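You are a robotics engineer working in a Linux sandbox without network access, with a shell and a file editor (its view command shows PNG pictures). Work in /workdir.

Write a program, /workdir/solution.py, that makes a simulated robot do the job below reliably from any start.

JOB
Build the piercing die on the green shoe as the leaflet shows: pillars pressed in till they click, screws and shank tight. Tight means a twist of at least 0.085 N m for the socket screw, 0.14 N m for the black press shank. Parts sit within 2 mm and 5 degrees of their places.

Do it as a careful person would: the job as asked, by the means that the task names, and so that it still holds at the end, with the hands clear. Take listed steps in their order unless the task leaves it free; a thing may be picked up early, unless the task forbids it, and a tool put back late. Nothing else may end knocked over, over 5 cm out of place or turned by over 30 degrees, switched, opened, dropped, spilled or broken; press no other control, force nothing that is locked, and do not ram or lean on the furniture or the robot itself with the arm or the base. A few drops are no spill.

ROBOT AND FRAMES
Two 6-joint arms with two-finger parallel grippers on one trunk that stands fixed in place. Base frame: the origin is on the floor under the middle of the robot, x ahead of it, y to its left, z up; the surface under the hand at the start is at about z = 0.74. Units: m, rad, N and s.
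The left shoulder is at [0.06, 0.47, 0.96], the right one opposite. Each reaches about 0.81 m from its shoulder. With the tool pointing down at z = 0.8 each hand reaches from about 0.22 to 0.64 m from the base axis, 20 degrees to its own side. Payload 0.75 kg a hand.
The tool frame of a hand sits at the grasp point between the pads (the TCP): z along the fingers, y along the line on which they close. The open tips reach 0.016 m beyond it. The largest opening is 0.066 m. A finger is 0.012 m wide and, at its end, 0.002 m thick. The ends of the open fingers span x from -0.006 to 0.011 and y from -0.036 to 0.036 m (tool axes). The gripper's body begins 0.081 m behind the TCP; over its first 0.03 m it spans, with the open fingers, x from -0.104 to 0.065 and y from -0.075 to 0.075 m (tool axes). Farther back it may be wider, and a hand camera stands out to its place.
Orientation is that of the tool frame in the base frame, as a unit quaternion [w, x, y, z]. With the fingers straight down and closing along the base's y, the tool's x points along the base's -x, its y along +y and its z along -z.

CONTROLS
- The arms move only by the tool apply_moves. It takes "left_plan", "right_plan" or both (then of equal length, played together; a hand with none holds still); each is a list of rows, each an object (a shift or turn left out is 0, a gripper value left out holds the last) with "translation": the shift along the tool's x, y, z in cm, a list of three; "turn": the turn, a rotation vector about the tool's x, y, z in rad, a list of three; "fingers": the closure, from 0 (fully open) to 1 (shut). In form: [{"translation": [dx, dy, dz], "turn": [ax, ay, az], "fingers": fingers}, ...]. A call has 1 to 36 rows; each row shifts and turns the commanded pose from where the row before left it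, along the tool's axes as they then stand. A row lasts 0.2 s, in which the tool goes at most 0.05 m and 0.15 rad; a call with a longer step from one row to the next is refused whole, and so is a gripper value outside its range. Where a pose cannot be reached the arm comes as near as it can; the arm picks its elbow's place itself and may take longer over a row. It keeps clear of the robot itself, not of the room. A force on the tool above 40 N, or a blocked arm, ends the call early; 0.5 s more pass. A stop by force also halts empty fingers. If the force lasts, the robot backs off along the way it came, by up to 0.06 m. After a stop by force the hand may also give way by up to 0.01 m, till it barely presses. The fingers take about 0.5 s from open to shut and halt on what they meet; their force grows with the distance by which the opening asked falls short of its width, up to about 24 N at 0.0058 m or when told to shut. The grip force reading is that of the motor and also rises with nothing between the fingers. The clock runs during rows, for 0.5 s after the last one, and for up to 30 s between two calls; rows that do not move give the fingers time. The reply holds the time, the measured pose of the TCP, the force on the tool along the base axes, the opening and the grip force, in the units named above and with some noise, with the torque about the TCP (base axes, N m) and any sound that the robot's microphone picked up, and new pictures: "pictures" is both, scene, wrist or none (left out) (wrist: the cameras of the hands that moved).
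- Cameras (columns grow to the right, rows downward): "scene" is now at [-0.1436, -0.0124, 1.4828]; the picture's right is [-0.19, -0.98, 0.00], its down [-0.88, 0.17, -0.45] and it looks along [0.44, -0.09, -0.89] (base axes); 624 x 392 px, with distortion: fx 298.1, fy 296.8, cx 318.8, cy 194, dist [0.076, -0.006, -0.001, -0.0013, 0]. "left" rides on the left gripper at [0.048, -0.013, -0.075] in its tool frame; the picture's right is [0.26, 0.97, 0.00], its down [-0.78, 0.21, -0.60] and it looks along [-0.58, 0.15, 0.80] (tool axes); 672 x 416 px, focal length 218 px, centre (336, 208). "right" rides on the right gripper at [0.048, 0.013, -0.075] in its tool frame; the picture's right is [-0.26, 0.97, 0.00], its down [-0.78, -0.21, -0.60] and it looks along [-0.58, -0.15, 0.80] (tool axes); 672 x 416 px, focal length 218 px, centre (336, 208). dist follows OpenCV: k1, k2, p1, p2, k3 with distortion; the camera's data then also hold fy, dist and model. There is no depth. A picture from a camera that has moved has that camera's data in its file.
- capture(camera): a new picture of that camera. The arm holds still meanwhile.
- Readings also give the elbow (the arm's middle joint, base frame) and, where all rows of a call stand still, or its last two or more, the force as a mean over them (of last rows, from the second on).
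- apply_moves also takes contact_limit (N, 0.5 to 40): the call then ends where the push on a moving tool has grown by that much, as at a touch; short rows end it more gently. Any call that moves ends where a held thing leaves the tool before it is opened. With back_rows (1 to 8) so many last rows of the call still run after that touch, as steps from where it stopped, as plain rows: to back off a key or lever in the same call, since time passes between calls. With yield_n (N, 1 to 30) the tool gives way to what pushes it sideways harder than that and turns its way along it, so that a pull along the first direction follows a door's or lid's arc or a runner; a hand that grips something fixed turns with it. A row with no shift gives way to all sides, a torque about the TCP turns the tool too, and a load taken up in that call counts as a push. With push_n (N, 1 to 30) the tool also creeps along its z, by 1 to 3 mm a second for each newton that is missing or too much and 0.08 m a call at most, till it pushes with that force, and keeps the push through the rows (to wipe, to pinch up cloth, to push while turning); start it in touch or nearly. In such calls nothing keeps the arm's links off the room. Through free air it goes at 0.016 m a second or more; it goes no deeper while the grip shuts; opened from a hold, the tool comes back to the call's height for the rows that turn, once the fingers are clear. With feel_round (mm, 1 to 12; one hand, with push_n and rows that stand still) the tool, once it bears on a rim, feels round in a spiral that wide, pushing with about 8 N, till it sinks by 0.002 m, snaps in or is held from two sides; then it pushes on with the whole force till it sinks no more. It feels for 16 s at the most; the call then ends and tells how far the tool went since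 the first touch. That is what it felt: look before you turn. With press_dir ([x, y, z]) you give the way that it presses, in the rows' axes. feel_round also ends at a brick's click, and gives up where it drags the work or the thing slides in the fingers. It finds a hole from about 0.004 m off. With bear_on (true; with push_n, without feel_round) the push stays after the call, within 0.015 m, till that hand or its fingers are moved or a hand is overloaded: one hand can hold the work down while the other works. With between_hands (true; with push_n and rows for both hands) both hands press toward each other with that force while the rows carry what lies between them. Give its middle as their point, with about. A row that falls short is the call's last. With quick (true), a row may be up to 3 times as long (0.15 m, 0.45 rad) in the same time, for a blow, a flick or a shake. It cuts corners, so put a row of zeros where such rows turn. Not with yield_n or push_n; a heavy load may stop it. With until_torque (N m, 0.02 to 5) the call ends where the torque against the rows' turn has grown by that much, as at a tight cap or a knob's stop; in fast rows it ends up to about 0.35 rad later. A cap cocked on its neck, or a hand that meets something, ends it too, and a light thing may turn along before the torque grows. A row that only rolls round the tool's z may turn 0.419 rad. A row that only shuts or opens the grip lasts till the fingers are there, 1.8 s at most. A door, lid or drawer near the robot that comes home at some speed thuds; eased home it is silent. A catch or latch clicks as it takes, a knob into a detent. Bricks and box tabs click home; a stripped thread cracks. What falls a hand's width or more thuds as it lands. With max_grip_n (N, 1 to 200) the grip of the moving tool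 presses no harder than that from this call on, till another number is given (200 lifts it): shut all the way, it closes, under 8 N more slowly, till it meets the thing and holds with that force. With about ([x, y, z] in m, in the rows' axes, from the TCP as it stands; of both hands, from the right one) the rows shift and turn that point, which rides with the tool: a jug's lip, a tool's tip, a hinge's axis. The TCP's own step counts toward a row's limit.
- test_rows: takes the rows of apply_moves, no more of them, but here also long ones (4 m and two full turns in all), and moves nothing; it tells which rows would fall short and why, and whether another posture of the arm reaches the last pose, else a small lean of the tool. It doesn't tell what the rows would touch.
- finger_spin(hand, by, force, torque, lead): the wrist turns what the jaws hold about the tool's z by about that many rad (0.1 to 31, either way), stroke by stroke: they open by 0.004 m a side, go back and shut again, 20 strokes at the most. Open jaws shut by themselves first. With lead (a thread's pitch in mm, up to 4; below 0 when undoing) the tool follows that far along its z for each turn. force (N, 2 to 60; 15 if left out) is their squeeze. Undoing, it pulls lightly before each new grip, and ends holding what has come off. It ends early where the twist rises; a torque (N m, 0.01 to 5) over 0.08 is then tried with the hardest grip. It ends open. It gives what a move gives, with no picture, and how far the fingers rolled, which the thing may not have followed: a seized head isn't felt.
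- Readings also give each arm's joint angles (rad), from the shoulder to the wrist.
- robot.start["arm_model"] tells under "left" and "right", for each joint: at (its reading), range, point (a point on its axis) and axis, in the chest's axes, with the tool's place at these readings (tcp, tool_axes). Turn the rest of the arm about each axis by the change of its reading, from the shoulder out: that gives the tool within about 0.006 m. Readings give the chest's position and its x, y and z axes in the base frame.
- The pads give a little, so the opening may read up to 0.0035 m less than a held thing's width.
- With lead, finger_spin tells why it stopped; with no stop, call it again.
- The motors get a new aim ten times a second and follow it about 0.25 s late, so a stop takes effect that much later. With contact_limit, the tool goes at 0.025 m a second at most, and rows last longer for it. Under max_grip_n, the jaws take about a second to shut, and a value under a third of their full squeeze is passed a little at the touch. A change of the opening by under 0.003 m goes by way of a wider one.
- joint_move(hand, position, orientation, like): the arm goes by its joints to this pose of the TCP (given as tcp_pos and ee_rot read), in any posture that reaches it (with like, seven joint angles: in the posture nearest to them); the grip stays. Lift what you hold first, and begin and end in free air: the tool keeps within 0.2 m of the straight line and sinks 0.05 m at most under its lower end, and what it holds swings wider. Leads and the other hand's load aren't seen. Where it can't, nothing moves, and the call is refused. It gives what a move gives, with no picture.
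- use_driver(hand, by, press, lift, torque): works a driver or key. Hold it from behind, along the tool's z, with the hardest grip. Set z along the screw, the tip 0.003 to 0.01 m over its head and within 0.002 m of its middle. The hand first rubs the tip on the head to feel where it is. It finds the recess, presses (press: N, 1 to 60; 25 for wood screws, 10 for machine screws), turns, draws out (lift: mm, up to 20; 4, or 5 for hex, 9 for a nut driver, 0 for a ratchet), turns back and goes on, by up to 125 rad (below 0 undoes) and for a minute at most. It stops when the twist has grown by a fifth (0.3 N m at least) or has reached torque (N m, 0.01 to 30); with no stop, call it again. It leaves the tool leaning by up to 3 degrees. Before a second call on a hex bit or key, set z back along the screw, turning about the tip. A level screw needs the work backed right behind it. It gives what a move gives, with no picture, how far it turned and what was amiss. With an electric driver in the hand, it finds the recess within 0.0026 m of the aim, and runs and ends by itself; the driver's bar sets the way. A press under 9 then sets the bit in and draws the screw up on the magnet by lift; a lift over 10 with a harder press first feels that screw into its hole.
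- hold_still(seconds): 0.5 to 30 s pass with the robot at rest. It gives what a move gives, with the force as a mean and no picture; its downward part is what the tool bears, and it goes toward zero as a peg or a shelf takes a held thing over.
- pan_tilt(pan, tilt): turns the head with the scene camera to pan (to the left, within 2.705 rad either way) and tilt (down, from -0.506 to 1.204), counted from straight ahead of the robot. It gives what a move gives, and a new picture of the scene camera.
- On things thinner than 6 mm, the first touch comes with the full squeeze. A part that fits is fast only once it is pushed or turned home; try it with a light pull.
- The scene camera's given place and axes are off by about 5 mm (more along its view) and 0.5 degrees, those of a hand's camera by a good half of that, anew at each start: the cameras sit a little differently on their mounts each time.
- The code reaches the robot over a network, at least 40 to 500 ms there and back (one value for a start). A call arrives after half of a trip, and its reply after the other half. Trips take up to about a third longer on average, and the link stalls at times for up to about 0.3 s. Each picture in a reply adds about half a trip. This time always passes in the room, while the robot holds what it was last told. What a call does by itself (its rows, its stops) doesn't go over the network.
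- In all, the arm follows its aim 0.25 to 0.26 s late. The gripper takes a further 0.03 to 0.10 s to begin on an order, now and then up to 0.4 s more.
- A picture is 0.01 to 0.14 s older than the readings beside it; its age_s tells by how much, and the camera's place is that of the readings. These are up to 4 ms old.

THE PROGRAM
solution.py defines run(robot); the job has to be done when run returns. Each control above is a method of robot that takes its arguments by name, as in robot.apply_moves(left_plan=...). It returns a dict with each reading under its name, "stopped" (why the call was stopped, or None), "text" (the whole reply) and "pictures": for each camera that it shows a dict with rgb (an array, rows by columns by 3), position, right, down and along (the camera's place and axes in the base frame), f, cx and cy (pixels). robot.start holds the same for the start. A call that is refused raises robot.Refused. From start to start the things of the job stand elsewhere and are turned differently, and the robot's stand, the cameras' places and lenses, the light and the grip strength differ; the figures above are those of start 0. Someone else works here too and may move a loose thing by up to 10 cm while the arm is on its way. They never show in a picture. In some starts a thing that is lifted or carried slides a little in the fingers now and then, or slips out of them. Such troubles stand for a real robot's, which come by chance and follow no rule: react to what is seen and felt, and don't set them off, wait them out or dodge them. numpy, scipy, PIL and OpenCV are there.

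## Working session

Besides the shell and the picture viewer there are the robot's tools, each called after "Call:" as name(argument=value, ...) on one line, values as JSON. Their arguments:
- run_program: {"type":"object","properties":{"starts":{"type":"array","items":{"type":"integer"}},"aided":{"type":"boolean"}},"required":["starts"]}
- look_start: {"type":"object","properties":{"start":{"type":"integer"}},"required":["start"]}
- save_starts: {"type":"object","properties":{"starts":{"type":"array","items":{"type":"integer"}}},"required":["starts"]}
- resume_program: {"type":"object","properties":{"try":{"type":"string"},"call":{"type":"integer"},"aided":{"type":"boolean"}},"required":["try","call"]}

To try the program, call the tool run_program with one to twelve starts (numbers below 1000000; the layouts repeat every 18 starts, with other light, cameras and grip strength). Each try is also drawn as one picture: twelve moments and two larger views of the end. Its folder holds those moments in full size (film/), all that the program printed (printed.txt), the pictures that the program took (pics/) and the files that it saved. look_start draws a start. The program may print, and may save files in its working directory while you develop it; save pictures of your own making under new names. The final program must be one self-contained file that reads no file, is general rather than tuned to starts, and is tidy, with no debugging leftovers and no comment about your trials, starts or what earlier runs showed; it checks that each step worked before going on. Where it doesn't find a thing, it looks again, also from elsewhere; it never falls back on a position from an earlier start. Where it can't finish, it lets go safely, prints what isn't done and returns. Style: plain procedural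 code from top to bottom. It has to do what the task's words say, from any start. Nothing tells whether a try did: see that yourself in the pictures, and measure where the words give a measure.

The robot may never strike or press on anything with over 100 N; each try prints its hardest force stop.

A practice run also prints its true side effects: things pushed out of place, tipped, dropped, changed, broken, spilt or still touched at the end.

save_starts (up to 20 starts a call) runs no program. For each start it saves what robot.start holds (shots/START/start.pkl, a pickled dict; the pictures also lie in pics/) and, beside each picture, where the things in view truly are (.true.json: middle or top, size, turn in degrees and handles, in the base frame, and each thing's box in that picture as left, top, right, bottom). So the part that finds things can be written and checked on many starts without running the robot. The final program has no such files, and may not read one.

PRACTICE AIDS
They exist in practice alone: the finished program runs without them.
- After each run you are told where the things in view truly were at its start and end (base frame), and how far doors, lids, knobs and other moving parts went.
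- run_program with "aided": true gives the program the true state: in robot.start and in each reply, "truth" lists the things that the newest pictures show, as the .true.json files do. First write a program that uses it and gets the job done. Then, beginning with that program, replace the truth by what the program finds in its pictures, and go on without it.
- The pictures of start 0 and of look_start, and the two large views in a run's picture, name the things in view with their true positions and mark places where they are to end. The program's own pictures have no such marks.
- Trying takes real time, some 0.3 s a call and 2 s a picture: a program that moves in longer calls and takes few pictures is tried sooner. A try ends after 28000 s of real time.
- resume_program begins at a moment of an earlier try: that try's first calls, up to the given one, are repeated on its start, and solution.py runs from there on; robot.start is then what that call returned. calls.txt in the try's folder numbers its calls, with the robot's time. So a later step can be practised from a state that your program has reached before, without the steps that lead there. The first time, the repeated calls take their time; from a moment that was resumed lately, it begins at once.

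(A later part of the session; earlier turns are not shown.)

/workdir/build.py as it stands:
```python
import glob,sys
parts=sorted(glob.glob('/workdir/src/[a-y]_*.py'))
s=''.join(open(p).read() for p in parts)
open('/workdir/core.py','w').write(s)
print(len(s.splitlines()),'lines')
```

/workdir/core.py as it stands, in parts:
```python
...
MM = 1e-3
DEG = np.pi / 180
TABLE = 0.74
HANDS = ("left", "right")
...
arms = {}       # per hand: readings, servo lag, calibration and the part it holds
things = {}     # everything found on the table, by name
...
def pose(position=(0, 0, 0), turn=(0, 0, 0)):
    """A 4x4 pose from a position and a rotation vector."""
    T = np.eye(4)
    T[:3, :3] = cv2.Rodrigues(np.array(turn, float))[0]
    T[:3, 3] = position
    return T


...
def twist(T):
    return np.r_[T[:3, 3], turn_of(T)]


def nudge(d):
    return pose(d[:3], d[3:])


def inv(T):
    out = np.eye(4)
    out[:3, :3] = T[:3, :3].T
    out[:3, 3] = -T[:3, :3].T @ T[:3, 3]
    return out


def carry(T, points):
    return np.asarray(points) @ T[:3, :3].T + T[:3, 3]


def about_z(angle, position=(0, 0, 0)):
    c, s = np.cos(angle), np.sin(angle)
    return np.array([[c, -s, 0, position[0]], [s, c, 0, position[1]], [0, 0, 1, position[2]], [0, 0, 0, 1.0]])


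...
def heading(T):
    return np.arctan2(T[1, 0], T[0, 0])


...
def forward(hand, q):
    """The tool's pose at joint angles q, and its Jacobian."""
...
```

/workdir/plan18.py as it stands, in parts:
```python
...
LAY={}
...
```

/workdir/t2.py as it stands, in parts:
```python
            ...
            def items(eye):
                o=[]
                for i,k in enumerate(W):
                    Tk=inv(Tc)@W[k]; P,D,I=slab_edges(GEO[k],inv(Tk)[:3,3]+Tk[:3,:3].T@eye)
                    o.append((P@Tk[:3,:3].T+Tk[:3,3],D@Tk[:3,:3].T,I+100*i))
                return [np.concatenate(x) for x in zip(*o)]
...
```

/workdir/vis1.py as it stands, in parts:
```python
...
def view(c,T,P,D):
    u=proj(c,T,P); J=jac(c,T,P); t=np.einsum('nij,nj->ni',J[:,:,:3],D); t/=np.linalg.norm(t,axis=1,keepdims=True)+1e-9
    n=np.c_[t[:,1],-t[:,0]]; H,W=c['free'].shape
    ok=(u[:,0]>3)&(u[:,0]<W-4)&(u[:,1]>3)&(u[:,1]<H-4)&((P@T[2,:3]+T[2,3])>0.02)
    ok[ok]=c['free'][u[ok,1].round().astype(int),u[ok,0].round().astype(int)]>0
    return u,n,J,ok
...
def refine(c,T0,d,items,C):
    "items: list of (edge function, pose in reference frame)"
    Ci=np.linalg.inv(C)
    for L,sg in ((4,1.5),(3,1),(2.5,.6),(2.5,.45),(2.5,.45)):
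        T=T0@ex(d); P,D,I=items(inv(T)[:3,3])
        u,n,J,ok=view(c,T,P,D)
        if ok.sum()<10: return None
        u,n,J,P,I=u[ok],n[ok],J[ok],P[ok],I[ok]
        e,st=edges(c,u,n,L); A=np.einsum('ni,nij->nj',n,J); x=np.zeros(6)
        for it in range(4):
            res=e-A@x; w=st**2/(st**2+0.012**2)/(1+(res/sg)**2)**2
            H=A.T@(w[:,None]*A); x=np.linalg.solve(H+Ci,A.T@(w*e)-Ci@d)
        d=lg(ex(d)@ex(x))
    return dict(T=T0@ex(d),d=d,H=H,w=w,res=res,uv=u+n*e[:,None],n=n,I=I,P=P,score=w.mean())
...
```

```bash
cd /workdir
cat > src/c_parts.py <<'E'
# ---------------------------------------------------------------- the parts

def slab(size, holes, colour, height, mass=0.0):
    """A flat part: its size, holes (x, y, radius) and the height it lies at, in mm; the origin is under its middle."""
    return dict(size=np.array(size) * MM, holes=np.array(holes).reshape(-1, 3) * MM, colour=colour,
                height=TABLE + height * MM, mass=mass)


def turned(sections, colour, mass=0.0):
    """A round part: its sections (radius, from, to) in mm above its foot."""
    sections = np.array(sections) * MM
    radius, length = sections[:, 0].max(), sections[:, 2].max()
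    return dict(sections=sections, size=np.array([2 * radius, 2 * radius, length]), colour=colour, mass=mass)


PILLAR_HOLES = [(-83, 0), (83, 0)]
PUNCH_HOLES = [(-49.5, 0), (-16.5, 0), (16.5, 0), (49.5, 0)]
SCREW_HOLES = [(-57, 21), (57, -21)]
DOWELS = [(-57, -21), (57, 21)]


def drilled(places, radius):
    return [(x, y, radius) for x, y in places]


KINDS = {
    "shoe": slab((208, 96, 20), drilled(PILLAR_HOLES, 8) + drilled(SCREW_HOLES, 2.9), "green", 0),
    "die plate": slab((132, 56, 11), drilled(SCREW_HOLES + DOWELS, 3.2) + drilled(PUNCH_HOLES, 2.7), "steel", 20, 0.3),
    "stripper": slab((132, 56, 10), drilled(SCREW_HOLES + DOWELS, 3.2) + drilled(PUNCH_HOLES, 2.9), "steel", 20, 0.3),
    "punch plate": slab((198, 42, 10), drilled(PILLAR_HOLES, 8.45) + drilled(PUNCH_HOLES, 4.45), "steel", 20, 0.3),
    "blue plate": slab((198, 42, 10), drilled(PILLAR_HOLES, 8.4) + [(0, 0, 6)], "blue", 20, 0.3),
    "rack": slab((250, 44, 41), [], "wood", 0),
    "block": slab((200, 44, 62), [], "wood", 0),
    "screw": turned([(3, 0, 28), (5, 28, 34)], "dark"),
    "pillar": turned([(8, 0, 107.5), (12, 16, 21), (5.5, 107.5, 110)], "steel", 0.1),
    "spring": turned([(13, 0, 46)], "red"),
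    "punch": turned([(2.5, 0, 20), (4, 20, 49), (6.5, 49, 54)], "steel"),
    "shank": turned([(6, 0, 10), (12.5, 10, 50)], "dark", 0.05),
}


def add_thing(name, kind, T):
    things[name] = dict(KINDS[kind], kind=kind, T=T, fitted=False)
    return things[name]


E
cat > src/d_see.py <<'E'
# ---------------------------------------------------------------- seeing

CAMERA = {"left": pose((0.048, -0.013, -0.075), np.array([-31.13, -23.96, 72.4]) * DEG),
          "right": pose((0.048, 0.013, -0.075), np.array([-25.67, -33.38, 100.8]) * DEG)}
FINGER = np.array([(-5, 0, 16), (3, 8, 14), (8, 0, 16), (11, 33, -26), (8, 4, -23), (-30, 7, -53), (20, 14, -42),
                   (7, 42, -19), (6, 9, -41), (25, 31, -44), (29, 10, -70), (22, 25, -71), (-28, 31, -72)]) * MM
random = np.random.default_rng(0)


def camera_of(view):
    arm = arms[view["hand"]]
    return forward(view["hand"], view["q"] + arm["offset"])[0] @ arm["mount"]


def project(view, points):
    """Pixels of points given in the camera's frame."""
    return points[..., :2] / np.maximum(points[..., 2:], 1e-3) * view["f"] + view["centre"]


def free_pixels(view, margin=2):
    """Where the picture is not covered by the hand's own fingers."""
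    free = np.ones(view["rgb"].shape[:2], np.uint8)
    for side in (-1, 1):
        finger = (FINGER + [0, view["opening"] / 2, 0]) * [1, side, 1]
        corners = project(view, carry(inv(arms[view["hand"]]["mount"]), finger)).clip(-3000, 3000)
        for piece in (corners[:6], corners[4:]):
            cv2.fillConvexPoly(free, cv2.convexHull(piece.round().astype(np.int32)), 0)
    free[370:] = 0
    return cv2.erode(free, np.ones((2 * margin + 1,) * 2, np.uint8))


def ground_points(view, pixels, height):
    """Where the rays through pixels meet a level plane."""
    T = camera_of(view)
    rays = np.c_[(pixels - view["centre"]) / view["f"], np.ones(len(pixels))] @ T[:3, :3].T
    return T[:2, 3] + rays[:, :2] * (height - T[2, 3]) / np.minimum(rays[:, 2:], -1e-3)


def colour_map(view, colour):
    """How much each pixel has a colour (0 to 1), judged against the table in the same picture."""
    light = np.log(cv2.GaussianBlur(view["rgb"], (0, 0), 0.7).astype(np.float32) + 6)
    rows, columns = np.nonzero(free_pixels(view)[::8, ::8])
    x, y = ground_points(view, np.c_[columns, rows] * 8.0, TABLE).T
    table = light[::8, ::8][rows, columns][(x > 0.2) & (x < 0.7) & (abs(y) < 0.48)]
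    table = table[(abs(table[:, 0] - table[:, 1]) < 0.25) & (table[:, 1] - table[:, 2] > 0.08)]
    if len(table) > 50:
        view["table"] = np.median(table, axis=0)
    red, green, blue = cv2.split(light - view["table"].astype(np.float32))
    warm, cool = red - green, blue - green

    def above(value, limit, width):
        return np.clip((value - limit) / width + 0.5, 0, 1)

    if colour == "green":
        return above(-warm, 0.3, 0.2) * above(-cool, -0.42, 0.1)
    if colour == "blue":
        return above(cool, 0.55, 0.2)
    if colour == "red":
        return above(warm, 0.55, 0.2) * above(cool, -0.05, 0.15)
    if colour == "orange":
        return above(warm, 0.45, 0.2) * above(-cool, 0.2, 0.15)
    if colour == "wood":
        return above(warm, 0.13, 0.1) * above(-warm, -0.5, 0.1)
    if colour == "dark":
        return above(-green, 0.65, 0.4) * above(-abs(warm), -0.25, 0.1)
    return above(cool, 0.11, 0.1) * above(-abs(warm), -0.17, 0.08)


def hides(thing, points, eye):
    """Which points a thing hides from the eye; both are given in the thing's frame."""
    rays = eye - points
    rays[abs(rays) < 1e-9] = 1e-9
    start = 1.2 * MM / np.linalg.norm(rays, axis=1)
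    if "sections" not in thing:
        high = thing["size"] * [0.5, 0.5, 1] - 0.05 * MM
        a, b = (np.r_[-high[:2], 0.05 * MM] - points) / rays, (high - points) / rays
        return np.maximum(np.minimum(a, b).max(1), start) < np.minimum(np.maximum(a, b).min(1), 1)
    nearest = -(points[:, :2] * rays[:, :2]).sum(1) / (rays[:, :2] ** 2).sum(1)
    hidden = np.zeros(len(points), bool)
    for radius, low, high in thing["sections"]:
        a, b = (low - points[:, 2]) / rays[:, 2], (high - points[:, 2]) / rays[:, 2]
        first, last = np.maximum(np.minimum(a, b), start), np.minimum(np.maximum(a, b), 1)
        spot = points[:, :2] + np.clip(nearest, first, last)[:, None] * rays[:, :2]
        hidden |= (first < last) & (np.hypot(*spot.T) < radius - 0.05 * MM)
    return hidden


def outline(thing, eye, spacing):
    """Points on the edges that a thing shows to the eye, with the edges' directions."""
    def line(a, b):
        length = np.linalg.norm(np.subtract(b, a))
        count = int(length / spacing) + 1
        along = np.subtract(b, a) / length
        return a + np.outer((np.arange(count) + 0.5) * length / count, along), np.tile(along, (count, 1))

    def ring(x, y, z, radius):
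        count = max(10, int(8 * radius / spacing))
        angle = np.arange(count) * 2 * np.pi / count
        c, s = np.cos(angle), np.sin(angle)
        return np.c_[x + radius * c, y + radius * s, z + 0 * c], np.c_[-s, c, 0 * c]

    if "sections" in thing:
        edges = []
        for radius, low, high in thing["sections"]:
            edges += [ring(0, 0, z, radius) for z in (low, high)]
            spread = np.arccos(min(1, radius / (np.hypot(*eye[:2]) + 1e-9)))
            for angle in np.arctan2(eye[1], eye[0]) + np.array([-spread, spread]):
                x, y = radius * np.cos(angle), radius * np.sin(angle)
                edges.append(line((x, y, low), (x, y, high)))
    else:
        x, y, top = thing["size"] * [0.5, 0.5, 1]
        corners = [(-x, -y), (x, -y), (x, y), (-x, y)]
        edges = [line((*corners[k - 1], z), (*corners[k], z)) for k in range(4) for z in (0, top)]
        edges += [ring(hx, hy, top, radius) for hx, hy, radius in thing["holes"]]
    points, directions = np.vstack([e[0] for e in edges]), np.vstack([e[1] for e in edges])
    shown = ~hides(thing, points, eye)
    return points[shown], directions[shown]


def visible_edges(view, thing, T, free):
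    """A thing's edge pixels if it stood at T (camera frame), their normals, and how they shift with its pose."""
    eye = inv(T)[:3, 3]
    points, directions = outline(thing, eye, 3 * np.linalg.norm(eye) / view["f"])
    seen = carry(T, points)
    pixels = project(view, seen)
    keep = (seen[:, 2] > 0.02) & (pixels > 3).all(1) & (pixels < np.array(free.shape[::-1]) - 4).all(1)
    keep[keep] = free[tuple(pixels[keep, ::-1].round().astype(int).T)] > 0
    camera = camera_of(view)
    for other in things.values():
        if other is not thing and keep.any():
            back = inv(other["T"]) @ camera
            keep[keep] = ~hides(other, carry(back, seen[keep]), back[:3, 3])
    points, directions, seen, pixels = points[keep], directions[keep], seen[keep], pixels[keep]
    shift = np.zeros((len(points), 2, 3))
    shift[:, 0, 0] = shift[:, 1, 1] = 1
    shift[:, :, 2] = -seen[:, :2] / seen[:, 2:]
    shift = (shift * view["f"] / seen[:, 2:, None]) @ T[:3, :3]
    along = np.einsum("nij,nj->ni", shift, directions)
    normals = along[:, ::-1] * [1, -1] / (np.linalg.norm(along, axis=1, keepdims=True) + 1e-9)
    return pixels, normals, np.concatenate([shift, np.cross(points[:, None], shift)], axis=2)


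def gradients(view):
    smooth = cv2.GaussianBlur(np.sqrt(view["rgb"].astype(np.float32) / 255 + 0.02), (0, 0), 0.7)
    return cv2.Sobel(smooth, cv2.CV_32F, 1, 0) / 8, cv2.Sobel(smooth, cv2.CV_32F, 0, 1) / 8


def search_edges(slopes, free, pixels, normals, shift, spread):
    """The pose step, within its likely spread, that lays the most edge points on edges running their way."""
    steps = random.multivariate_normal(np.zeros(6), 1.5 * spread, 1200, method="eigh")
    flat = shift.reshape(-1, 6).T
    margin = abs(steps[:100] @ flat).max() + 8
    low = np.maximum(pixels.min(0) - margin, 0).astype(int)
    window = np.s_[low[1]:int(pixels[:, 1].max() + margin), low[0]:int(pixels[:, 0].max() + margin)]
    gx, gy = slopes[0][window], slopes[1][window]
    xx, yy, xy = ((a * b) @ np.ones(3, np.float32) for a, b in ((gx, gx), (gy, gy), (gx, gy)))
    maps = []
    for angle in np.arange(8) * np.pi / 8:
        c, s = float(np.cos(angle)), float(np.sin(angle))
        across = c * c * xx + s * s * yy + 2 * c * s * xy
        maps.append(across / (4 * (xx + yy) - 3 * across + 0.012 ** 2) * free[window])
    facing = np.round(np.arctan2(normals[:, 1], normals[:, 0]) * 8 / np.pi).astype(int) % 8
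    stiffness, sway = np.linalg.inv(spread), flat @ flat.T / len(pixels)
    for blur, scatters in ((7, (4, 2.5)), (3, (2, 1.2)), (1, (0.8, 0.5))):
        if blur > margin - 6:
            continue
        disc = cv2.getStructuringElement(cv2.MORPH_ELLIPSE, (blur, blur))
        wide = np.array([cv2.GaussianBlur(cv2.dilate(m, disc), (0, 0), 0.3 + 0.35 * blur) for m in maps])
        for scatter in scatters:
            at = np.rint(pixels - low + (steps @ flat).reshape(len(steps), -1, 2)).astype(np.int32)
            score = wide[facing, at[..., 1].clip(0, wide.shape[1] - 1), at[..., 0].clip(0, wide.shape[2] - 1)].mean(1)
            best = steps[np.argsort(0.004 * ((steps @ stiffness) * steps).sum(1) - score)[:25]]
            near = np.linalg.inv(stiffness + 4 * sway / scatter ** 2)
            steps = np.vstack([best, np.repeat(best, 16, 0) + random.multivariate_normal(np.zeros(6), near, 400, method="eigh")])
    return steps[0]


def nearest_edges(slopes, pixels, normals, reach):
    """How far along its normal each point is from an edge, and how strong that edge is."""
    offsets = np.arange(-reach, reach + 0.01, 0.5)
    profile = 0
    for aside in (-1, 0, 1):
        at = (pixels + aside * normals[:, ::-1] * [-1, 1])[:, None] + offsets[:, None] * normals[:, None]
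        for axis in (0, 1):
            profile = profile + cv2.remap(slopes[axis], at.astype(np.float32), None, cv2.INTER_CUBIC) * normals[:, None, axis:axis + 1]
    profile = np.linalg.norm(profile, axis=2) / 3
    middle = profile[:, 1:-1]
    peaks = (middle >= profile[:, :-2]) * (middle > profile[:, 2:]) * np.sqrt(middle) * np.exp(-1.4 * (offsets[1:-1] / reach) ** 2)
    index, rows = peaks.argmax(1) + 1, np.arange(len(pixels))
    before, peak, after = (profile[rows, index + k] for k in (-1, 0, 1))
    fine = np.clip(0.25 * (before - after) / np.minimum(before - 2 * peak + after, -1e-9), -0.5, 0.5)
    return offsets[index] + fine, peak * (peaks.max(1) > 0)


def fit(view, thing, spread, guess=None):
    """Lay a thing's edges on a picture. spread is the covariance of its pose, in its own frame.

    Returns its pose, the share of its edges that were found, their number and the information gained."""
    camera, free = camera_of(view), free_pixels(view)
    guess = thing["T"] if guess is None else guess
    start, step = inv(camera) @ guess, np.zeros(6)
    nothing = dict(T=guess, score=0.0, count=0)
    pixels, normals, shift = visible_edges(view, thing, start, free)
    if len(pixels) < 12:
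        return nothing
    slopes, stiffness = gradients(view), np.linalg.inv(spread)
    if np.einsum("nij,jk,nik->n", shift, spread, shift).mean() > 1.2 ** 2:
        thin = slice(None, None, len(pixels) // 200 + 1)
        step = search_edges(slopes, free, pixels[thin], normals[thin], shift[thin], spread)
    for reach, scale in ((4, 1.5), (3, 1.0), (2.5, 0.6), (2.5, 0.5)):
        pixels, normals, shift = visible_edges(view, thing, start @ nudge(step), free)
        if len(pixels) < 12:
            return nothing
        offsets, strength = nearest_edges(slopes, pixels, normals, reach)
        A, change = np.einsum("ni,nij->nj", normals, shift), np.zeros(6)
        for _ in range(4):
            weight = strength ** 2 / (strength ** 2 + 0.012 ** 2) / (1 + ((offsets - A @ change) / scale) ** 2) ** 2
            information = A.T @ (weight[:, None] * A)
            change = np.linalg.solve(information + stiffness, A.T @ (weight * offsets) - stiffness @ step)
        step = twist(nudge(step) @ nudge(change))
    found = strength ** 2 / (strength ** 2 + 0.008 ** 2) / (1 + (offsets - A @ change) ** 4)
    return dict(T=guess @ nudge(step), score=found.mean(), count=len(pixels), information=information)


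def spread_of(shift, height, tilt, yaw):
    """A pose covariance from deviations in mm and degrees."""
    return np.diag(np.array([shift * MM, shift * MM, height * MM, tilt * DEG, tilt * DEG, yaw * DEG]) ** 2)


E
cat > src/e_map.py <<'E'
# ---------------------------------------------------------------- calibration and the map of the table

def calibrate(sightings):
    """Find the joints' offsets, the cameras' seats and the slabs' places that best explain the sightings."""
    names = sorted({name for _, name, _, _ in sightings})
    prior = np.array([1.0, 0.5, 0.5, 2.5, 2.5, 3.0] * np.array(DEG)).tolist() + [3 * MM] * 3 + [0.3 * DEG] * 3
    for round_ in range(8):
        H = np.diag(np.r_[np.tile(prior, 2) ** -2.0, np.ones(3 * len(names))])
        state = [np.r_[arms[hand]["offset"], twist(inv(CAMERA[hand]) @ arms[hand]["mount"])] for hand in HANDS]
        g = -H @ np.r_[np.concatenate(state), np.zeros(3 * len(names))]
        for view, name, seen, information in sightings:
            hand, T = view["hand"], things[name]["T"]
            tool, J = forward(hand, view["q"] + arms[hand]["offset"])
            camera = tool @ arms[hand]["mount"]
            A = np.zeros((6, len(g)))
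            first = 12 * HANDS.index(hand)
            for column, origin, motion in ((first, tool, J), (first + 6, camera, np.kron(np.eye(2), camera[:3, :3]))):
                slide = motion[:3] + np.cross(motion[3:].T, T[:3, 3] - origin[:3, 3]).T
                A[:, column:column + 6] = -np.vstack([T[:3, :3].T @ slide, T[:3, :3].T @ motion[3:]])
            A[[0, 1, 5], 24 + 3 * names.index(name) + np.arange(3)] = 1
            error = twist(inv(T) @ camera @ seen)
            W = np.linalg.inv(np.linalg.inv(information + np.eye(6)) + spread_of(0.25, 0.25, 0.08, 0.08))
            if round_ > 2:
                W /= 1 + error @ W @ error / 12
            H += A.T @ W @ A
            g += A.T @ W @ error
        step = np.linalg.solve(H, g)
        for hand, d in zip(HANDS, step[:24].reshape(2, 12)):
            arms[hand]["offset"] = arms[hand]["offset"] + d[:6]
            arms[hand]["mount"] = arms[hand]["mount"] @ nudge(d[6:])
        for name, (x, y, yaw) in zip(names, step[24:].reshape(-1, 3)):
            things[name]["T"] = things[name]["T"] @ about_z(yaw, (x, y, 0))
    return np.linalg.inv(H)


def sighting(view, name, spread, guess=None):
    result = fit(view, things[name], spread, guess)
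    if result["score"] > 0.55 and result["count"] > 40:
        return [(view, name, inv(camera_of(view)) @ result["T"], result["information"])]
    return []


def shoe_guess(view):
    """The shoe's pose from its green patch, where a picture shows the whole of it."""
    green = (colour_map(view, "green") > 0.5).astype(np.uint8) * free_pixels(view, 12)
    contours = cv2.findContours(green, cv2.RETR_EXTERNAL, cv2.CHAIN_APPROX_NONE)[0]
    for contour in sorted(contours, key=cv2.contourArea, reverse=True)[:2]:
        rim = ground_points(view, contour[:, 0].astype(float), TABLE + 0.016)
        middle, (length, width), angle = cv2.minAreaRect(rim.astype(np.float32))
        if width > length:
            length, width, angle = width, length, angle + 90
        if 0.19 < length < 0.25 and 0.085 < width < 0.13:
            return about_z((angle % 180 - 180) * DEG, (*middle, TABLE))
    return None


E
python build.py; cat > dev.py <<'E'
import pickle,json,time,sys
import core as C
from core import *
np.set_printoptions(precision=2,suppress=True,linewidth=200)
STARTS=[0,1,2,4,5,6,7,8,10,12,13,16]
def load(st):
    V=pickle.load(open(f'runs/012_start{st}/views.pkl','rb')); things.clear()
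    for h in HANDS: arms[h]=dict(offset=np.zeros(6),held=None,mount=CAMERA[h].copy())
    for v in V: v.update(f=v['cam']['f'],centre=np.array([v['cam']['cx'],v['cam']['cy']])-.5,table=np.log([150,145,115.]))
    return V
def overlay(v,names=None,scale=1):
    im=cv2.resize(v['rgb'][...,::-1],None,fx=scale,fy=scale,interpolation=cv2.INTER_CUBIC); cam=camera_of(v); fr=free_pixels(v)
    for n,t in things.items():
        if names and n not in names: continue
        for p in visible_edges(v,t,inv(cam)@t['T'],fr)[0]: cv2.circle(im,tuple((((p+.5)*scale-.5)*8).astype(int)),4*(scale>1),(0,0,255) if t['colour']!='red' else (255,255,0),-1,shift=3)
    return im
def grid(ims,n):
    ims=ims+[ims[0]*0]*(-len(ims)%n); return np.vstack([np.hstack(ims[i:i+n]) for i in range(0,len(ims),n)])
E
cat > t8.py <<'E'
from dev import *
for st in STARTS:
    V=load(st); t0=time.process_time(); S=[]; out=''
    for v in V:
        g=shoe_guess(v)
        if g is None: out+='.'; continue
        if 'shoe' not in things: add_thing('shoe','shoe',g)
        s=sighting(v,'shoe',spread_of(6,8,3,2),g); S+=s; out+='x+'[len(s)]
    calibrate(S); S=[s for v in V for s in sighting(v,'shoe',spread_of(2,2,.7,.7))]; P=calibrate(S)
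    print(st,out,len(S),things['shoe']['T'][:2,3]*1e3,heading(things['shoe']['T'])/DEG,*[np.r_[arms[h]['offset']/DEG,twist(inv(CAMERA[h])@arms[h]['mount'])[:3]*1e3] for h in HANDS],round(time.process_time()-t0,1))
    pickle.dump((arms,things),open(f'v/cal{st}.pkl','wb'))
print(np.sqrt(np.diag(P))[:12]*np.r_[[57.3]*6,[1e3]*3,[57.3]*3])
E
python t8.py
```

```text
564 lines
0 .++..+++...+.++..++++..+ 21 [444.94  -0.62] -90.23312474452176 [ 0.6   0.11  0.27 -1.35  0.19  0.15 -0.2  -0.97 -0.17] [-0.8  -0.09  0.    1.76  2.11 -2.61  2.09 -1.6  -1.21] 6.3
1 ..+..++++..+.++..++++..+ 19 [494.41  -0.17] -90.12134140783417 [ 1.21  0.31 -0.01 -2.92  0.48  3.51 -0.26  1.76 -0.75] [-0.41 -0.11 -0.17  1.42  2.09 -0.86 -2.91 -1.64  6.13] 6.4
2 .++x.+.++.++.++..+++...+ 20 [501.87  51.12] -90.0524361360362 [-0.25  0.19 -0.21  0.67 -0.33  1.25 -0.62  0.36  1.19] [-0.81  0.08  0.05  2.34 -0.86  3.4   5.47 -1.42  1.48] 5.2
4 .+...+++...+..+.+..+..+. 21 [502.48 -95.89] -89.45896031341738 [-0.95 -0.14  0.08  1.32  0.81  1.42 -0.53 -2.34  3.26] [-1.23  0.02 -0.38  4.76 -0.89 -2.79 -0.24 -1.1  -2.53] 5.5
5 .++.++..+..+....+++.+.++ 21 [549.66 -55.93] -90.7267171325321 [ 1.32  0.41 -0.26 -1.35 -2.46  0.84  1.56 -3.36 -1.79] [-0.18  0.11  0.27 -1.26  0.36  1.34  2.13  0.29  0.24] 5.9
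6 ......++...+.++....++..+ 20 [441.1  -46.12] -89.66266054674583 [ 0.49  0.42  0.11 -2.79  2.56  1.04 -0.   -3.8  -3.5 ] [ 0.17 -0.1   0.07  1.05  1.71 -0.59 -1.44 -2.14 -3.97] 5.9
7 .+..+..+..++++...+++...+ 18 [402.7   51.92] -89.83456449894669 [ 0.62  0.43 -0.17 -2.45 -0.76  0.5  -0.41  0.71  2.58] [-0.03 -0.14 -0.04  1.14 -1.47  1.98 -0.05  1.62 -4.77] 4.2
8 ...++..++.+..+..++.....+ 21 [549.26  99.09] -90.41314578218427 [ 0.03  0.12 -0.25  0.58 -0.01 -0.14 -2.3  -0.52  4.82] [-1.27  0.03 -0.2   3.11  1.36  3.76 -1.7   0.69 -6.47] 6.4
10 ....+++....+.x..++..+..+ 21 [548.63  -3.19] -90.15497885914507 [-0.5   0.18 -0.16  2.25 -0.35 -3.13  5.01 -1.85 -0.77] [ 0.41  0.25 -0.27 -1.84  0.97  1.7  -1.   -1.91  0.92] 4.9
12 .++..+++...+.++..+++...+ 20 [450.34   0.92] -89.98426488558405 [ 0.06  0.2   0.21 -0.65 -0.8  -1.25  2.06 -2.38 -1.9 ] [-0.58  0.38 -0.23  1.74 -0.21 -0.64  2.47  1.37  2.51] 6.3
13 .++.x++++..+..+..+++x..+ 21 [445.95  -3.42] -90.30672816316243 [ 0.19 -0.21  0.21  0.78 -0.07 -4.79  1.57 -0.86 -2.63] [ 0.78  0.07  0.36 -3.23  0.68 -0.38 -0.4  -0.69  4.16] 6.3
16 ....+++.+..+....++..+..+ 21 [545.79  -1.87] -90.06846227669699 [ 0.95  0.48 -0.03 -1.94 -0.5  -1.56 -1.78 -1.03 -4.27] [ 0.77  0.19  0.02 -2.37  0.63  1.33 -2.56 -0.95 -5.25] 5.5
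[0.06 0.11 0.14 0.04 0.08 0.3  0.45 0.55 0.39 0.06 0.18 0.24]
```

```bash
cd /workdir; cat > t9.py <<'E'
from dev import *
from plan18 import LAY
NM={'die plate':'bright die plate','stripper':'black stripper plate','punch plate':'grey punch plate','blue plate':'blue pressure plate'}
ALL={}
for st in STARTS:
    V=load(st); a,t=pickle.load(open(f'v/cal{st}.pkl','rb')); arms.update(a); things.update(t); TT={}
    for k,n in NM.items():
        t=[t for t in LAY[st] if t['name']==n][0]; TT[k]=about_z(t['yaw']*DEG,(*t['centre'][:2],.76)); add_thing(k,k,TT[k].copy())
    S=[s for v in V for n in things for s in sighting(v,n,spread_of(5,2,.7,1))]; calibrate(S)
    S=[s for v in V for n in things for s in sighting(v,n,spread_of(1,1,.4,.4))]; P=calibrate(S)
    E=np.array([twist(inv(things[n]['T'])@camera_of(v)@T) for v,n,T,H in S]); X=[e@np.linalg.inv(np.linalg.inv(H+np.eye(6))+spread_of(.25,.25,.08,.08))@e for e,(v,n,T,H) in zip(E,S)]
    print(st,len(S),'chi %.1f'%np.median(X),things['shoe']['T'][:2,3]*1e3,'%.2f'%(heading(things['shoe']['T'])/DEG),*[np.round((things[k]['T']-TT[k])[:2,3]*1e3,1) for k in TT],np.median(abs(E),0)*np.r_[[1e3]*3,[57.3]*3])
    pickle.dump((arms,things),open(f'v/calb{st}.pkl','wb')); ALL[st]=(TT,[({k:x for k,x in v.items() if k!='rgb'},n,T,H) for v,n,T,H in S])
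pickle.dump(ALL,open('v/sight.pkl','wb'))
print(np.sqrt(np.diag(P))[:12]*np.r_[[57.3]*6,[1e3]*3,[57.3]*3],np.sqrt(np.diag(P))[24:]*1e3)
E
time python t9.py
```

```text
0 66 chi 1.7 [444.37  -0.75] -90.27 [-4.2 -0.2] [-4.3 -0.5] [-6.8  0.8] [-6.3 -0. ] [0.22 0.18 0.37 0.04 0.06 0.04]
1 62 chi 2.2 [494.83   0.16] -90.15 [-3.4  0.6] [-4.  -0.3] [-5.3  1.1] [-5.5  0.9] [0.22 0.23 0.45 0.05 0.06 0.04]
2 69 chi 1.6 [501.96  50.63] -90.05 [2.2 0.5] [2.  0.6] [2.8 0.8] [2.  0.6] [0.23 0.15 0.37 0.04 0.04 0.04]
4 71 chi 1.7 [502.51 -95.35] -89.51 [0.9 2.9] [1.2 4.2] [4.4 4.5] [4.5 4.8] [0.19 0.16 0.36 0.07 0.06 0.04]
5 76 chi 1.2 [550.95 -56.68] -90.80 [ 5.6 -4. ] [ 4.9 -5.3] [-1.5 -4.5] [-1.7 -4.7] [0.17 0.2  0.29 0.04 0.05 0.04]
6 62 chi 1.9 [441.09 -46.74] -89.80 [-8.3  2.1] [-8.7  2.4] [-7.6  3.4] [-7.6  2.9] [0.23 0.17 0.3  0.06 0.06 0.05]
7 60 chi 2.2 [402.88  52.81] -89.75 [2.2 1.8] [2.8 2. ] [5.  2.8] [4.7 2.8] [0.26 0.18 0.38 0.04 0.05 0.04]
8 77 chi 2.0 [549.87  98.57] -90.31 [ 1.1 -1.9] [ 1.7 -1.5] [-1.3 -0.4] [-1.4 -1.1] [0.24 0.24 0.29 0.06 0.06 0.03]
10 76 chi 1.7 [549.35  -3.59] -90.20 [ 0.2 -3. ] [ 0.7 -3.5] [-1.1 -3. ] [-1.8 -3.1] [0.26 0.17 0.3  0.06 0.06 0.04]
12 65 chi 1.3 [449.88   1.16] -89.95 [0.9 0.3] [0.6 0.8] [0.6 0.9] [0.5 1.4] [0.19 0.19 0.3  0.04 0.04 0.04]
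13 66 chi 2.4 [446.23  -3.42] -90.29 [-2.  -2.7] [-1.9 -2.9] [-4.7 -2.3] [-4.7 -2.6] [0.23 0.24 0.41 0.05 0.07 0.04]
16 75 chi 2.2 [547.67  -2.26] -90.15 [-0.1 -1.2] [-1.4 -1.9] [-2.9 -2.3] [-2.3 -1.9] [0.16 0.25 0.33 0.04 0.06 0.05]
[0.03 0.05 0.07 0.03 0.05 0.3  0.36 0.25 0.2  0.04 0.18 0.24] [0.33 0.33 1.23 0.25 0.36 1.4  0.31 0.3  1.14 0.33 0.32 1.1  0.29 0.37 1.73]
real	2m18.797s
user	4m1.341s
sys	0m10.770s
```

```bash
cd /workdir && ls && wc -l src/* && cat src/a_head.py src/b_arm.py
```

```text
__pycache__
an1.py
an2.py
an3.py
an4.py
an5.py
an6.py
build.py
cal.pkl
core.py
crop.py
dev.py
kin0.py
lay.py
mont.py
pics
plan18.py
runs
shots
solution.py
src
start0
t1.py
t2.py
t3.py
t4.py
t5.py
t6.py
t7.py
t8.py
t9.py
v
vis0.py
vis1.py
xlib.py
   79 src/a_head.py
  154 src/b_arm.py
   46 src/c_parts.py
  229 src/d_see.py
   56 src/e_map.py
  564 total
"""Build the piercing die on the green shoe, in the order of its leaflet."""
import cv2
import numpy as np

cv2.setNumThreads(1)
MM = 1e-3
DEG = np.pi / 180
TABLE = 0.74
HANDS = ("left", "right")
SIDE = {"left": 1, "right": -1}

robot = None
arms = {}       # per hand: readings, servo lag, calibration and the part it holds
things = {}     # everything found on the table, by name


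class Trouble(Exception):
    """A step did not work."""


# ---------------------------------------------------------------- poses

def pose(position=(0, 0, 0), turn=(0, 0, 0)):
    """A 4x4 pose from a position and a rotation vector."""
    T = np.eye(4)
    T[:3, :3] = cv2.Rodrigues(np.array(turn, float))[0]
    T[:3, 3] = position
    return T


def turn_of(R):
    """The rotation vector of a pose or rotation matrix, exact for small turns."""
    axis = np.array([R[2, 1] - R[1, 2], R[0, 2] - R[2, 0], R[1, 0] - R[0, 1]]) / 2
    sine = np.linalg.norm(axis)
    return axis * np.arctan2(sine, (np.trace(R[:3, :3]) - 1) / 2) / max(sine, 1e-12)


def twist(T):
    return np.r_[T[:3, 3], turn_of(T)]


def nudge(d):
    return pose(d[:3], d[3:])


def inv(T):
    out = np.eye(4)
    out[:3, :3] = T[:3, :3].T
    out[:3, 3] = -T[:3, :3].T @ T[:3, 3]
    return out


def carry(T, points):
    return np.asarray(points) @ T[:3, :3].T + T[:3, 3]


def about_z(angle, position=(0, 0, 0)):
    c, s = np.cos(angle), np.sin(angle)
    return np.array([[c, -s, 0, position[0]], [s, c, 0, position[1]], [0, 0, 1, position[2]], [0, 0, 0, 1.0]])


def about_y(angle, position=(0, 0, 0)):
    c, s = np.cos(angle), np.sin(angle)
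    return np.array([[c, 0, s, position[0]], [0, 1, 0, position[1]], [-s, 0, c, position[2]], [0, 0, 0, 1.0]])


def raised(T, height):
    return about_z(0, (0, 0, height)) @ T


def heading(T):
    return np.arctan2(T[1, 0], T[0, 0])


def tool_pose(position, yaw, lean):
    """Fingers down, leaning toward the direction yaw; with a lean above 0 the camera is underneath."""
    return about_z(yaw, position) @ about_y(np.pi - lean)


# ---------------------------------------------------------------- the arms

SHOULDER = {hand: np.array([0.06, 0.47 * SIDE[hand], 0.96]) for hand in HANDS}
UPPER_ARM = np.array([0.05955, 0, 0.3])
FOREARM, HAND_LENGTH = 0.3, 0.1997
REACH = 0.596
JOINT_LOW = np.array([-2.9, -1.7, 0.1, -2.2, 0.25, -2.9])
JOINT_HIGH = np.array([2.9, 1.15, 3.0, 2.2, 2.1, 2.9])
OPEN = 0.066


def forward(hand, q):
    """The tool's pose at joint angles q, and its Jacobian."""
    s = -SIDE[hand]
    base = about_z(s * q[0], SHOULDER[hand])
    upper = base @ about_y(q[1])
    fore = upper @ about_y(q[2], UPPER_ARM)
    roll = fore @ about_z(s * q[3], (0, 0, FOREARM))
    bend = roll @ about_y(q[4])
    tool = bend @ about_z(s * q[5], (0, 0, HAND_LENGTH))
    axes = np.array([s * base[:3, 2], upper[:3, 1], fore[:3, 1], s * roll[:3, 2], bend[:3, 1], s * tool[:3, 2]])
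    levers = tool[:3, 3] - np.array([link[:3, 3] for link in (base, upper, fore, roll, bend, tool)])
    return tool, np.vstack([np.cross(axes, levers).T, axes.T])


def wrist_of(hand, T):
    return T[:3, 3] - HAND_LENGTH * T[:3, 2] - SHOULDER[hand]


def inverse(hand, T):
    """The joint readings at which the tool truly is at T, or as near as the arm reaches."""
    s, wrist = -SIDE[hand], wrist_of(hand, T)
    upper, kink = np.linalg.norm(UPPER_ARM), np.arctan2(UPPER_ARM[0], UPPER_ARM[2])
    far = min(np.linalg.norm(wrist), REACH + 0.004)
    elbow = np.arccos(np.clip((far ** 2 - upper ** 2 - FOREARM ** 2) / (2 * upper * FOREARM), -1, 1))
    swing = np.arctan2(wrist[1], wrist[0])
    lift = (np.arctan2(np.hypot(*wrist[:2]), wrist[2]) - kink
            - np.arctan2(FOREARM * np.sin(elbow), upper + FOREARM * np.cos(elbow)))
    M = (about_z(swing) @ about_y(lift + elbow + kink))[:3, :3].T @ T[:3, :3]
    return np.array([s * swing, lift, elbow + kink, s * np.arctan2(M[1, 2], M[0, 2]),
                     np.arccos(np.clip(M[2, 2], -1, 1)), s * np.arctan2(M[2, 1], -M[2, 0])]) - arms[hand]["offset"]


def strain(hand, T):
    """How awkward a pose is for an arm; infinite where it cannot take it."""
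    far = np.linalg.norm(wrist_of(hand, T))
    if far > REACH:
        return np.inf
    q = inverse(hand, T)
    if (q < JOINT_LOW).any() or (q > JOINT_HIGH).any():
        return np.inf
    return (max(0, far - 0.55) / 0.03) ** 2 + (max(0, 0.7 - q[4]) / 0.25) ** 2 + 0.3 * q[3] ** 2 + 0.1 * q[5] ** 2


def tool_now(hand):
    return forward(hand, arms[hand]["q"] + arms[hand]["offset"])[0]


def take_readings(reply):
    """Keep a reply's readings; the fine TCP reading sharpens the coarse joint angles."""
    for hand in HANDS:
        q = np.delete(reply[hand + "_joint angles"], 2)
        T, J = forward(hand, q)
        J = J[:3]
        q += J.T @ np.linalg.solve(J @ J.T + 0.004 * np.eye(3), reply[hand + "_tcp_pos"] - T[:3, 3])
        arms[hand].update(q=q, opening=reply[hand + "_opening"])


def friction_band(hand, q):
    """Middle and half width of the band by which each joint trails its command."""
    T = forward(hand, q)[0]
    weight = 2.3 * np.sin(q[1] + 0.2) + 11.4 * np.hypot(*wrist_of(hand, T)[:2])
    held = arms[hand]["held"]
    load = things[held]["mass"] * 9.81 * np.hypot(*(T[:2, 3] - SHOULDER[hand][:2])) if held else 0.0
    middle = np.array([0, -3.6 * weight - 4.0 * load, -3.0 - 2.0 * load, 0, -1.0, 0])
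    half = np.array([2.8, 9.5 + 1.5 * (weight + load), 7.0, 2.3, 3.8, 2.8])
    return middle * 1e-3, half * 1e-3


def rows_between(A, B):
    step = twist(inv(A) @ B)
    count = int(max(np.linalg.norm(step[:3]) / 0.048, np.linalg.norm(step[3:]) / 0.145)) + 1
    shifts = [pose(turn=-step[3:] * k / count)[:3, :3] @ step[:3] * 100 / count for k in range(count)]
    return [{"translation": shift.tolist(), "turn": (step[3:] / count).tolist()} for shift in shifts]


def commands_for(hand, path, relax):
    """Joint commands that lead each joint by its friction band, so that the readings follow the path."""
    arm = arms[hand]
    middle, half = friction_band(hand, arm["q"])
    lead = np.clip((arm["lag"] - middle) / half, -1, 1)
    last, run, commands = arm["q"].copy(), np.zeros(6), []
    for q in path:
        step = np.where(abs(q - last) > 0.0006, q - last, 0)
        run = np.where(step * run < 0, step, run + step)
        lead = np.where(step != 0, np.sign(step), lead)
        last += step
        middle, half = friction_band(hand, q)
        commands.append(q + middle + lead * half)
    if relax:
        commands += [commands[-1], path[-1] + middle]
    return commands, run, middle + (not relax) * lead * half


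def follow(paths, relax=False, touching=False, fingers=None, **options):
    """Move one or both arms along paths of joint readings. Returns the last reply."""
    plans, ends = {}, {}
    for hand, path in paths.items():
        commands, run, lag = commands_for(hand, path, relax)
        poses = [forward(hand, q)[0] for q in [arms[hand]["q"] + arms[hand]["lag"]] + commands]
        plans[hand] = [row for A, B in zip(poses, poses[1:]) for row in rows_between(A, B)]
        ends[hand] = commands[-1], run, lag
        if fingers is not None:
            plans[hand][0]["fingers"] = float(np.clip(1 - fingers / OPEN, 0, 1))
    count = max(len(plan) for plan in plans.values())
    before = {hand: arms[hand]["q"] + arms[hand]["lag"] for hand in HANDS}
    for first in range(0, count, 36):
        reply = robot.apply_moves(**{hand + "_plan": (plan + [{}] * count)[first:min(first + 36, count)]
                                     for hand, plan in plans.items()}, **options)
        reply["cut"] = bool(reply["stopped"]) or "out of reach" in reply["text"]
        if reply["cut"]:
            break
    take_readings(reply)
    for hand, arm in arms.items():
        if hand not in paths:
            arm["lag"] = before[hand] - arm["q"]
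        elif reply["cut"]:
            arm["lag"] = friction_band(hand, arm["q"])[0]
        else:
            command, run, lag = ends[hand]
            arm["lag"] = command - arm["q"]
            if not touching:
                arm["lag"] += np.clip(abs(run) / 0.05, 0, 0.8) * np.clip(lag - arm["lag"], -0.015, 0.015)
    return reply


def straight(hand, A, B, step=0.03):
    """Joint readings along the straight line from tool pose A to tool pose B."""
    d = twist(inv(A) @ B)
    count = int(max(np.linalg.norm(d[:3]) / step, np.linalg.norm(d[3:]) / (4 * step))) + 1
    return [inverse(hand, A @ nudge(d * k / count)) for k in range(1, count + 1)]


def sweep(hand, first, last):
    """Joint readings along the straight line between two postures."""
    span = abs(last - first)
    count = int(max(span[:3].max() / 0.075, span[3:].max() / 0.13)) + 1
    return [first + (last - first) * k / count for k in range(1, count + 1)]


def move(hand, T, step=0.03, **options):
    return follow({hand: straight(hand, tool_now(hand), T, step)}, **options)
```

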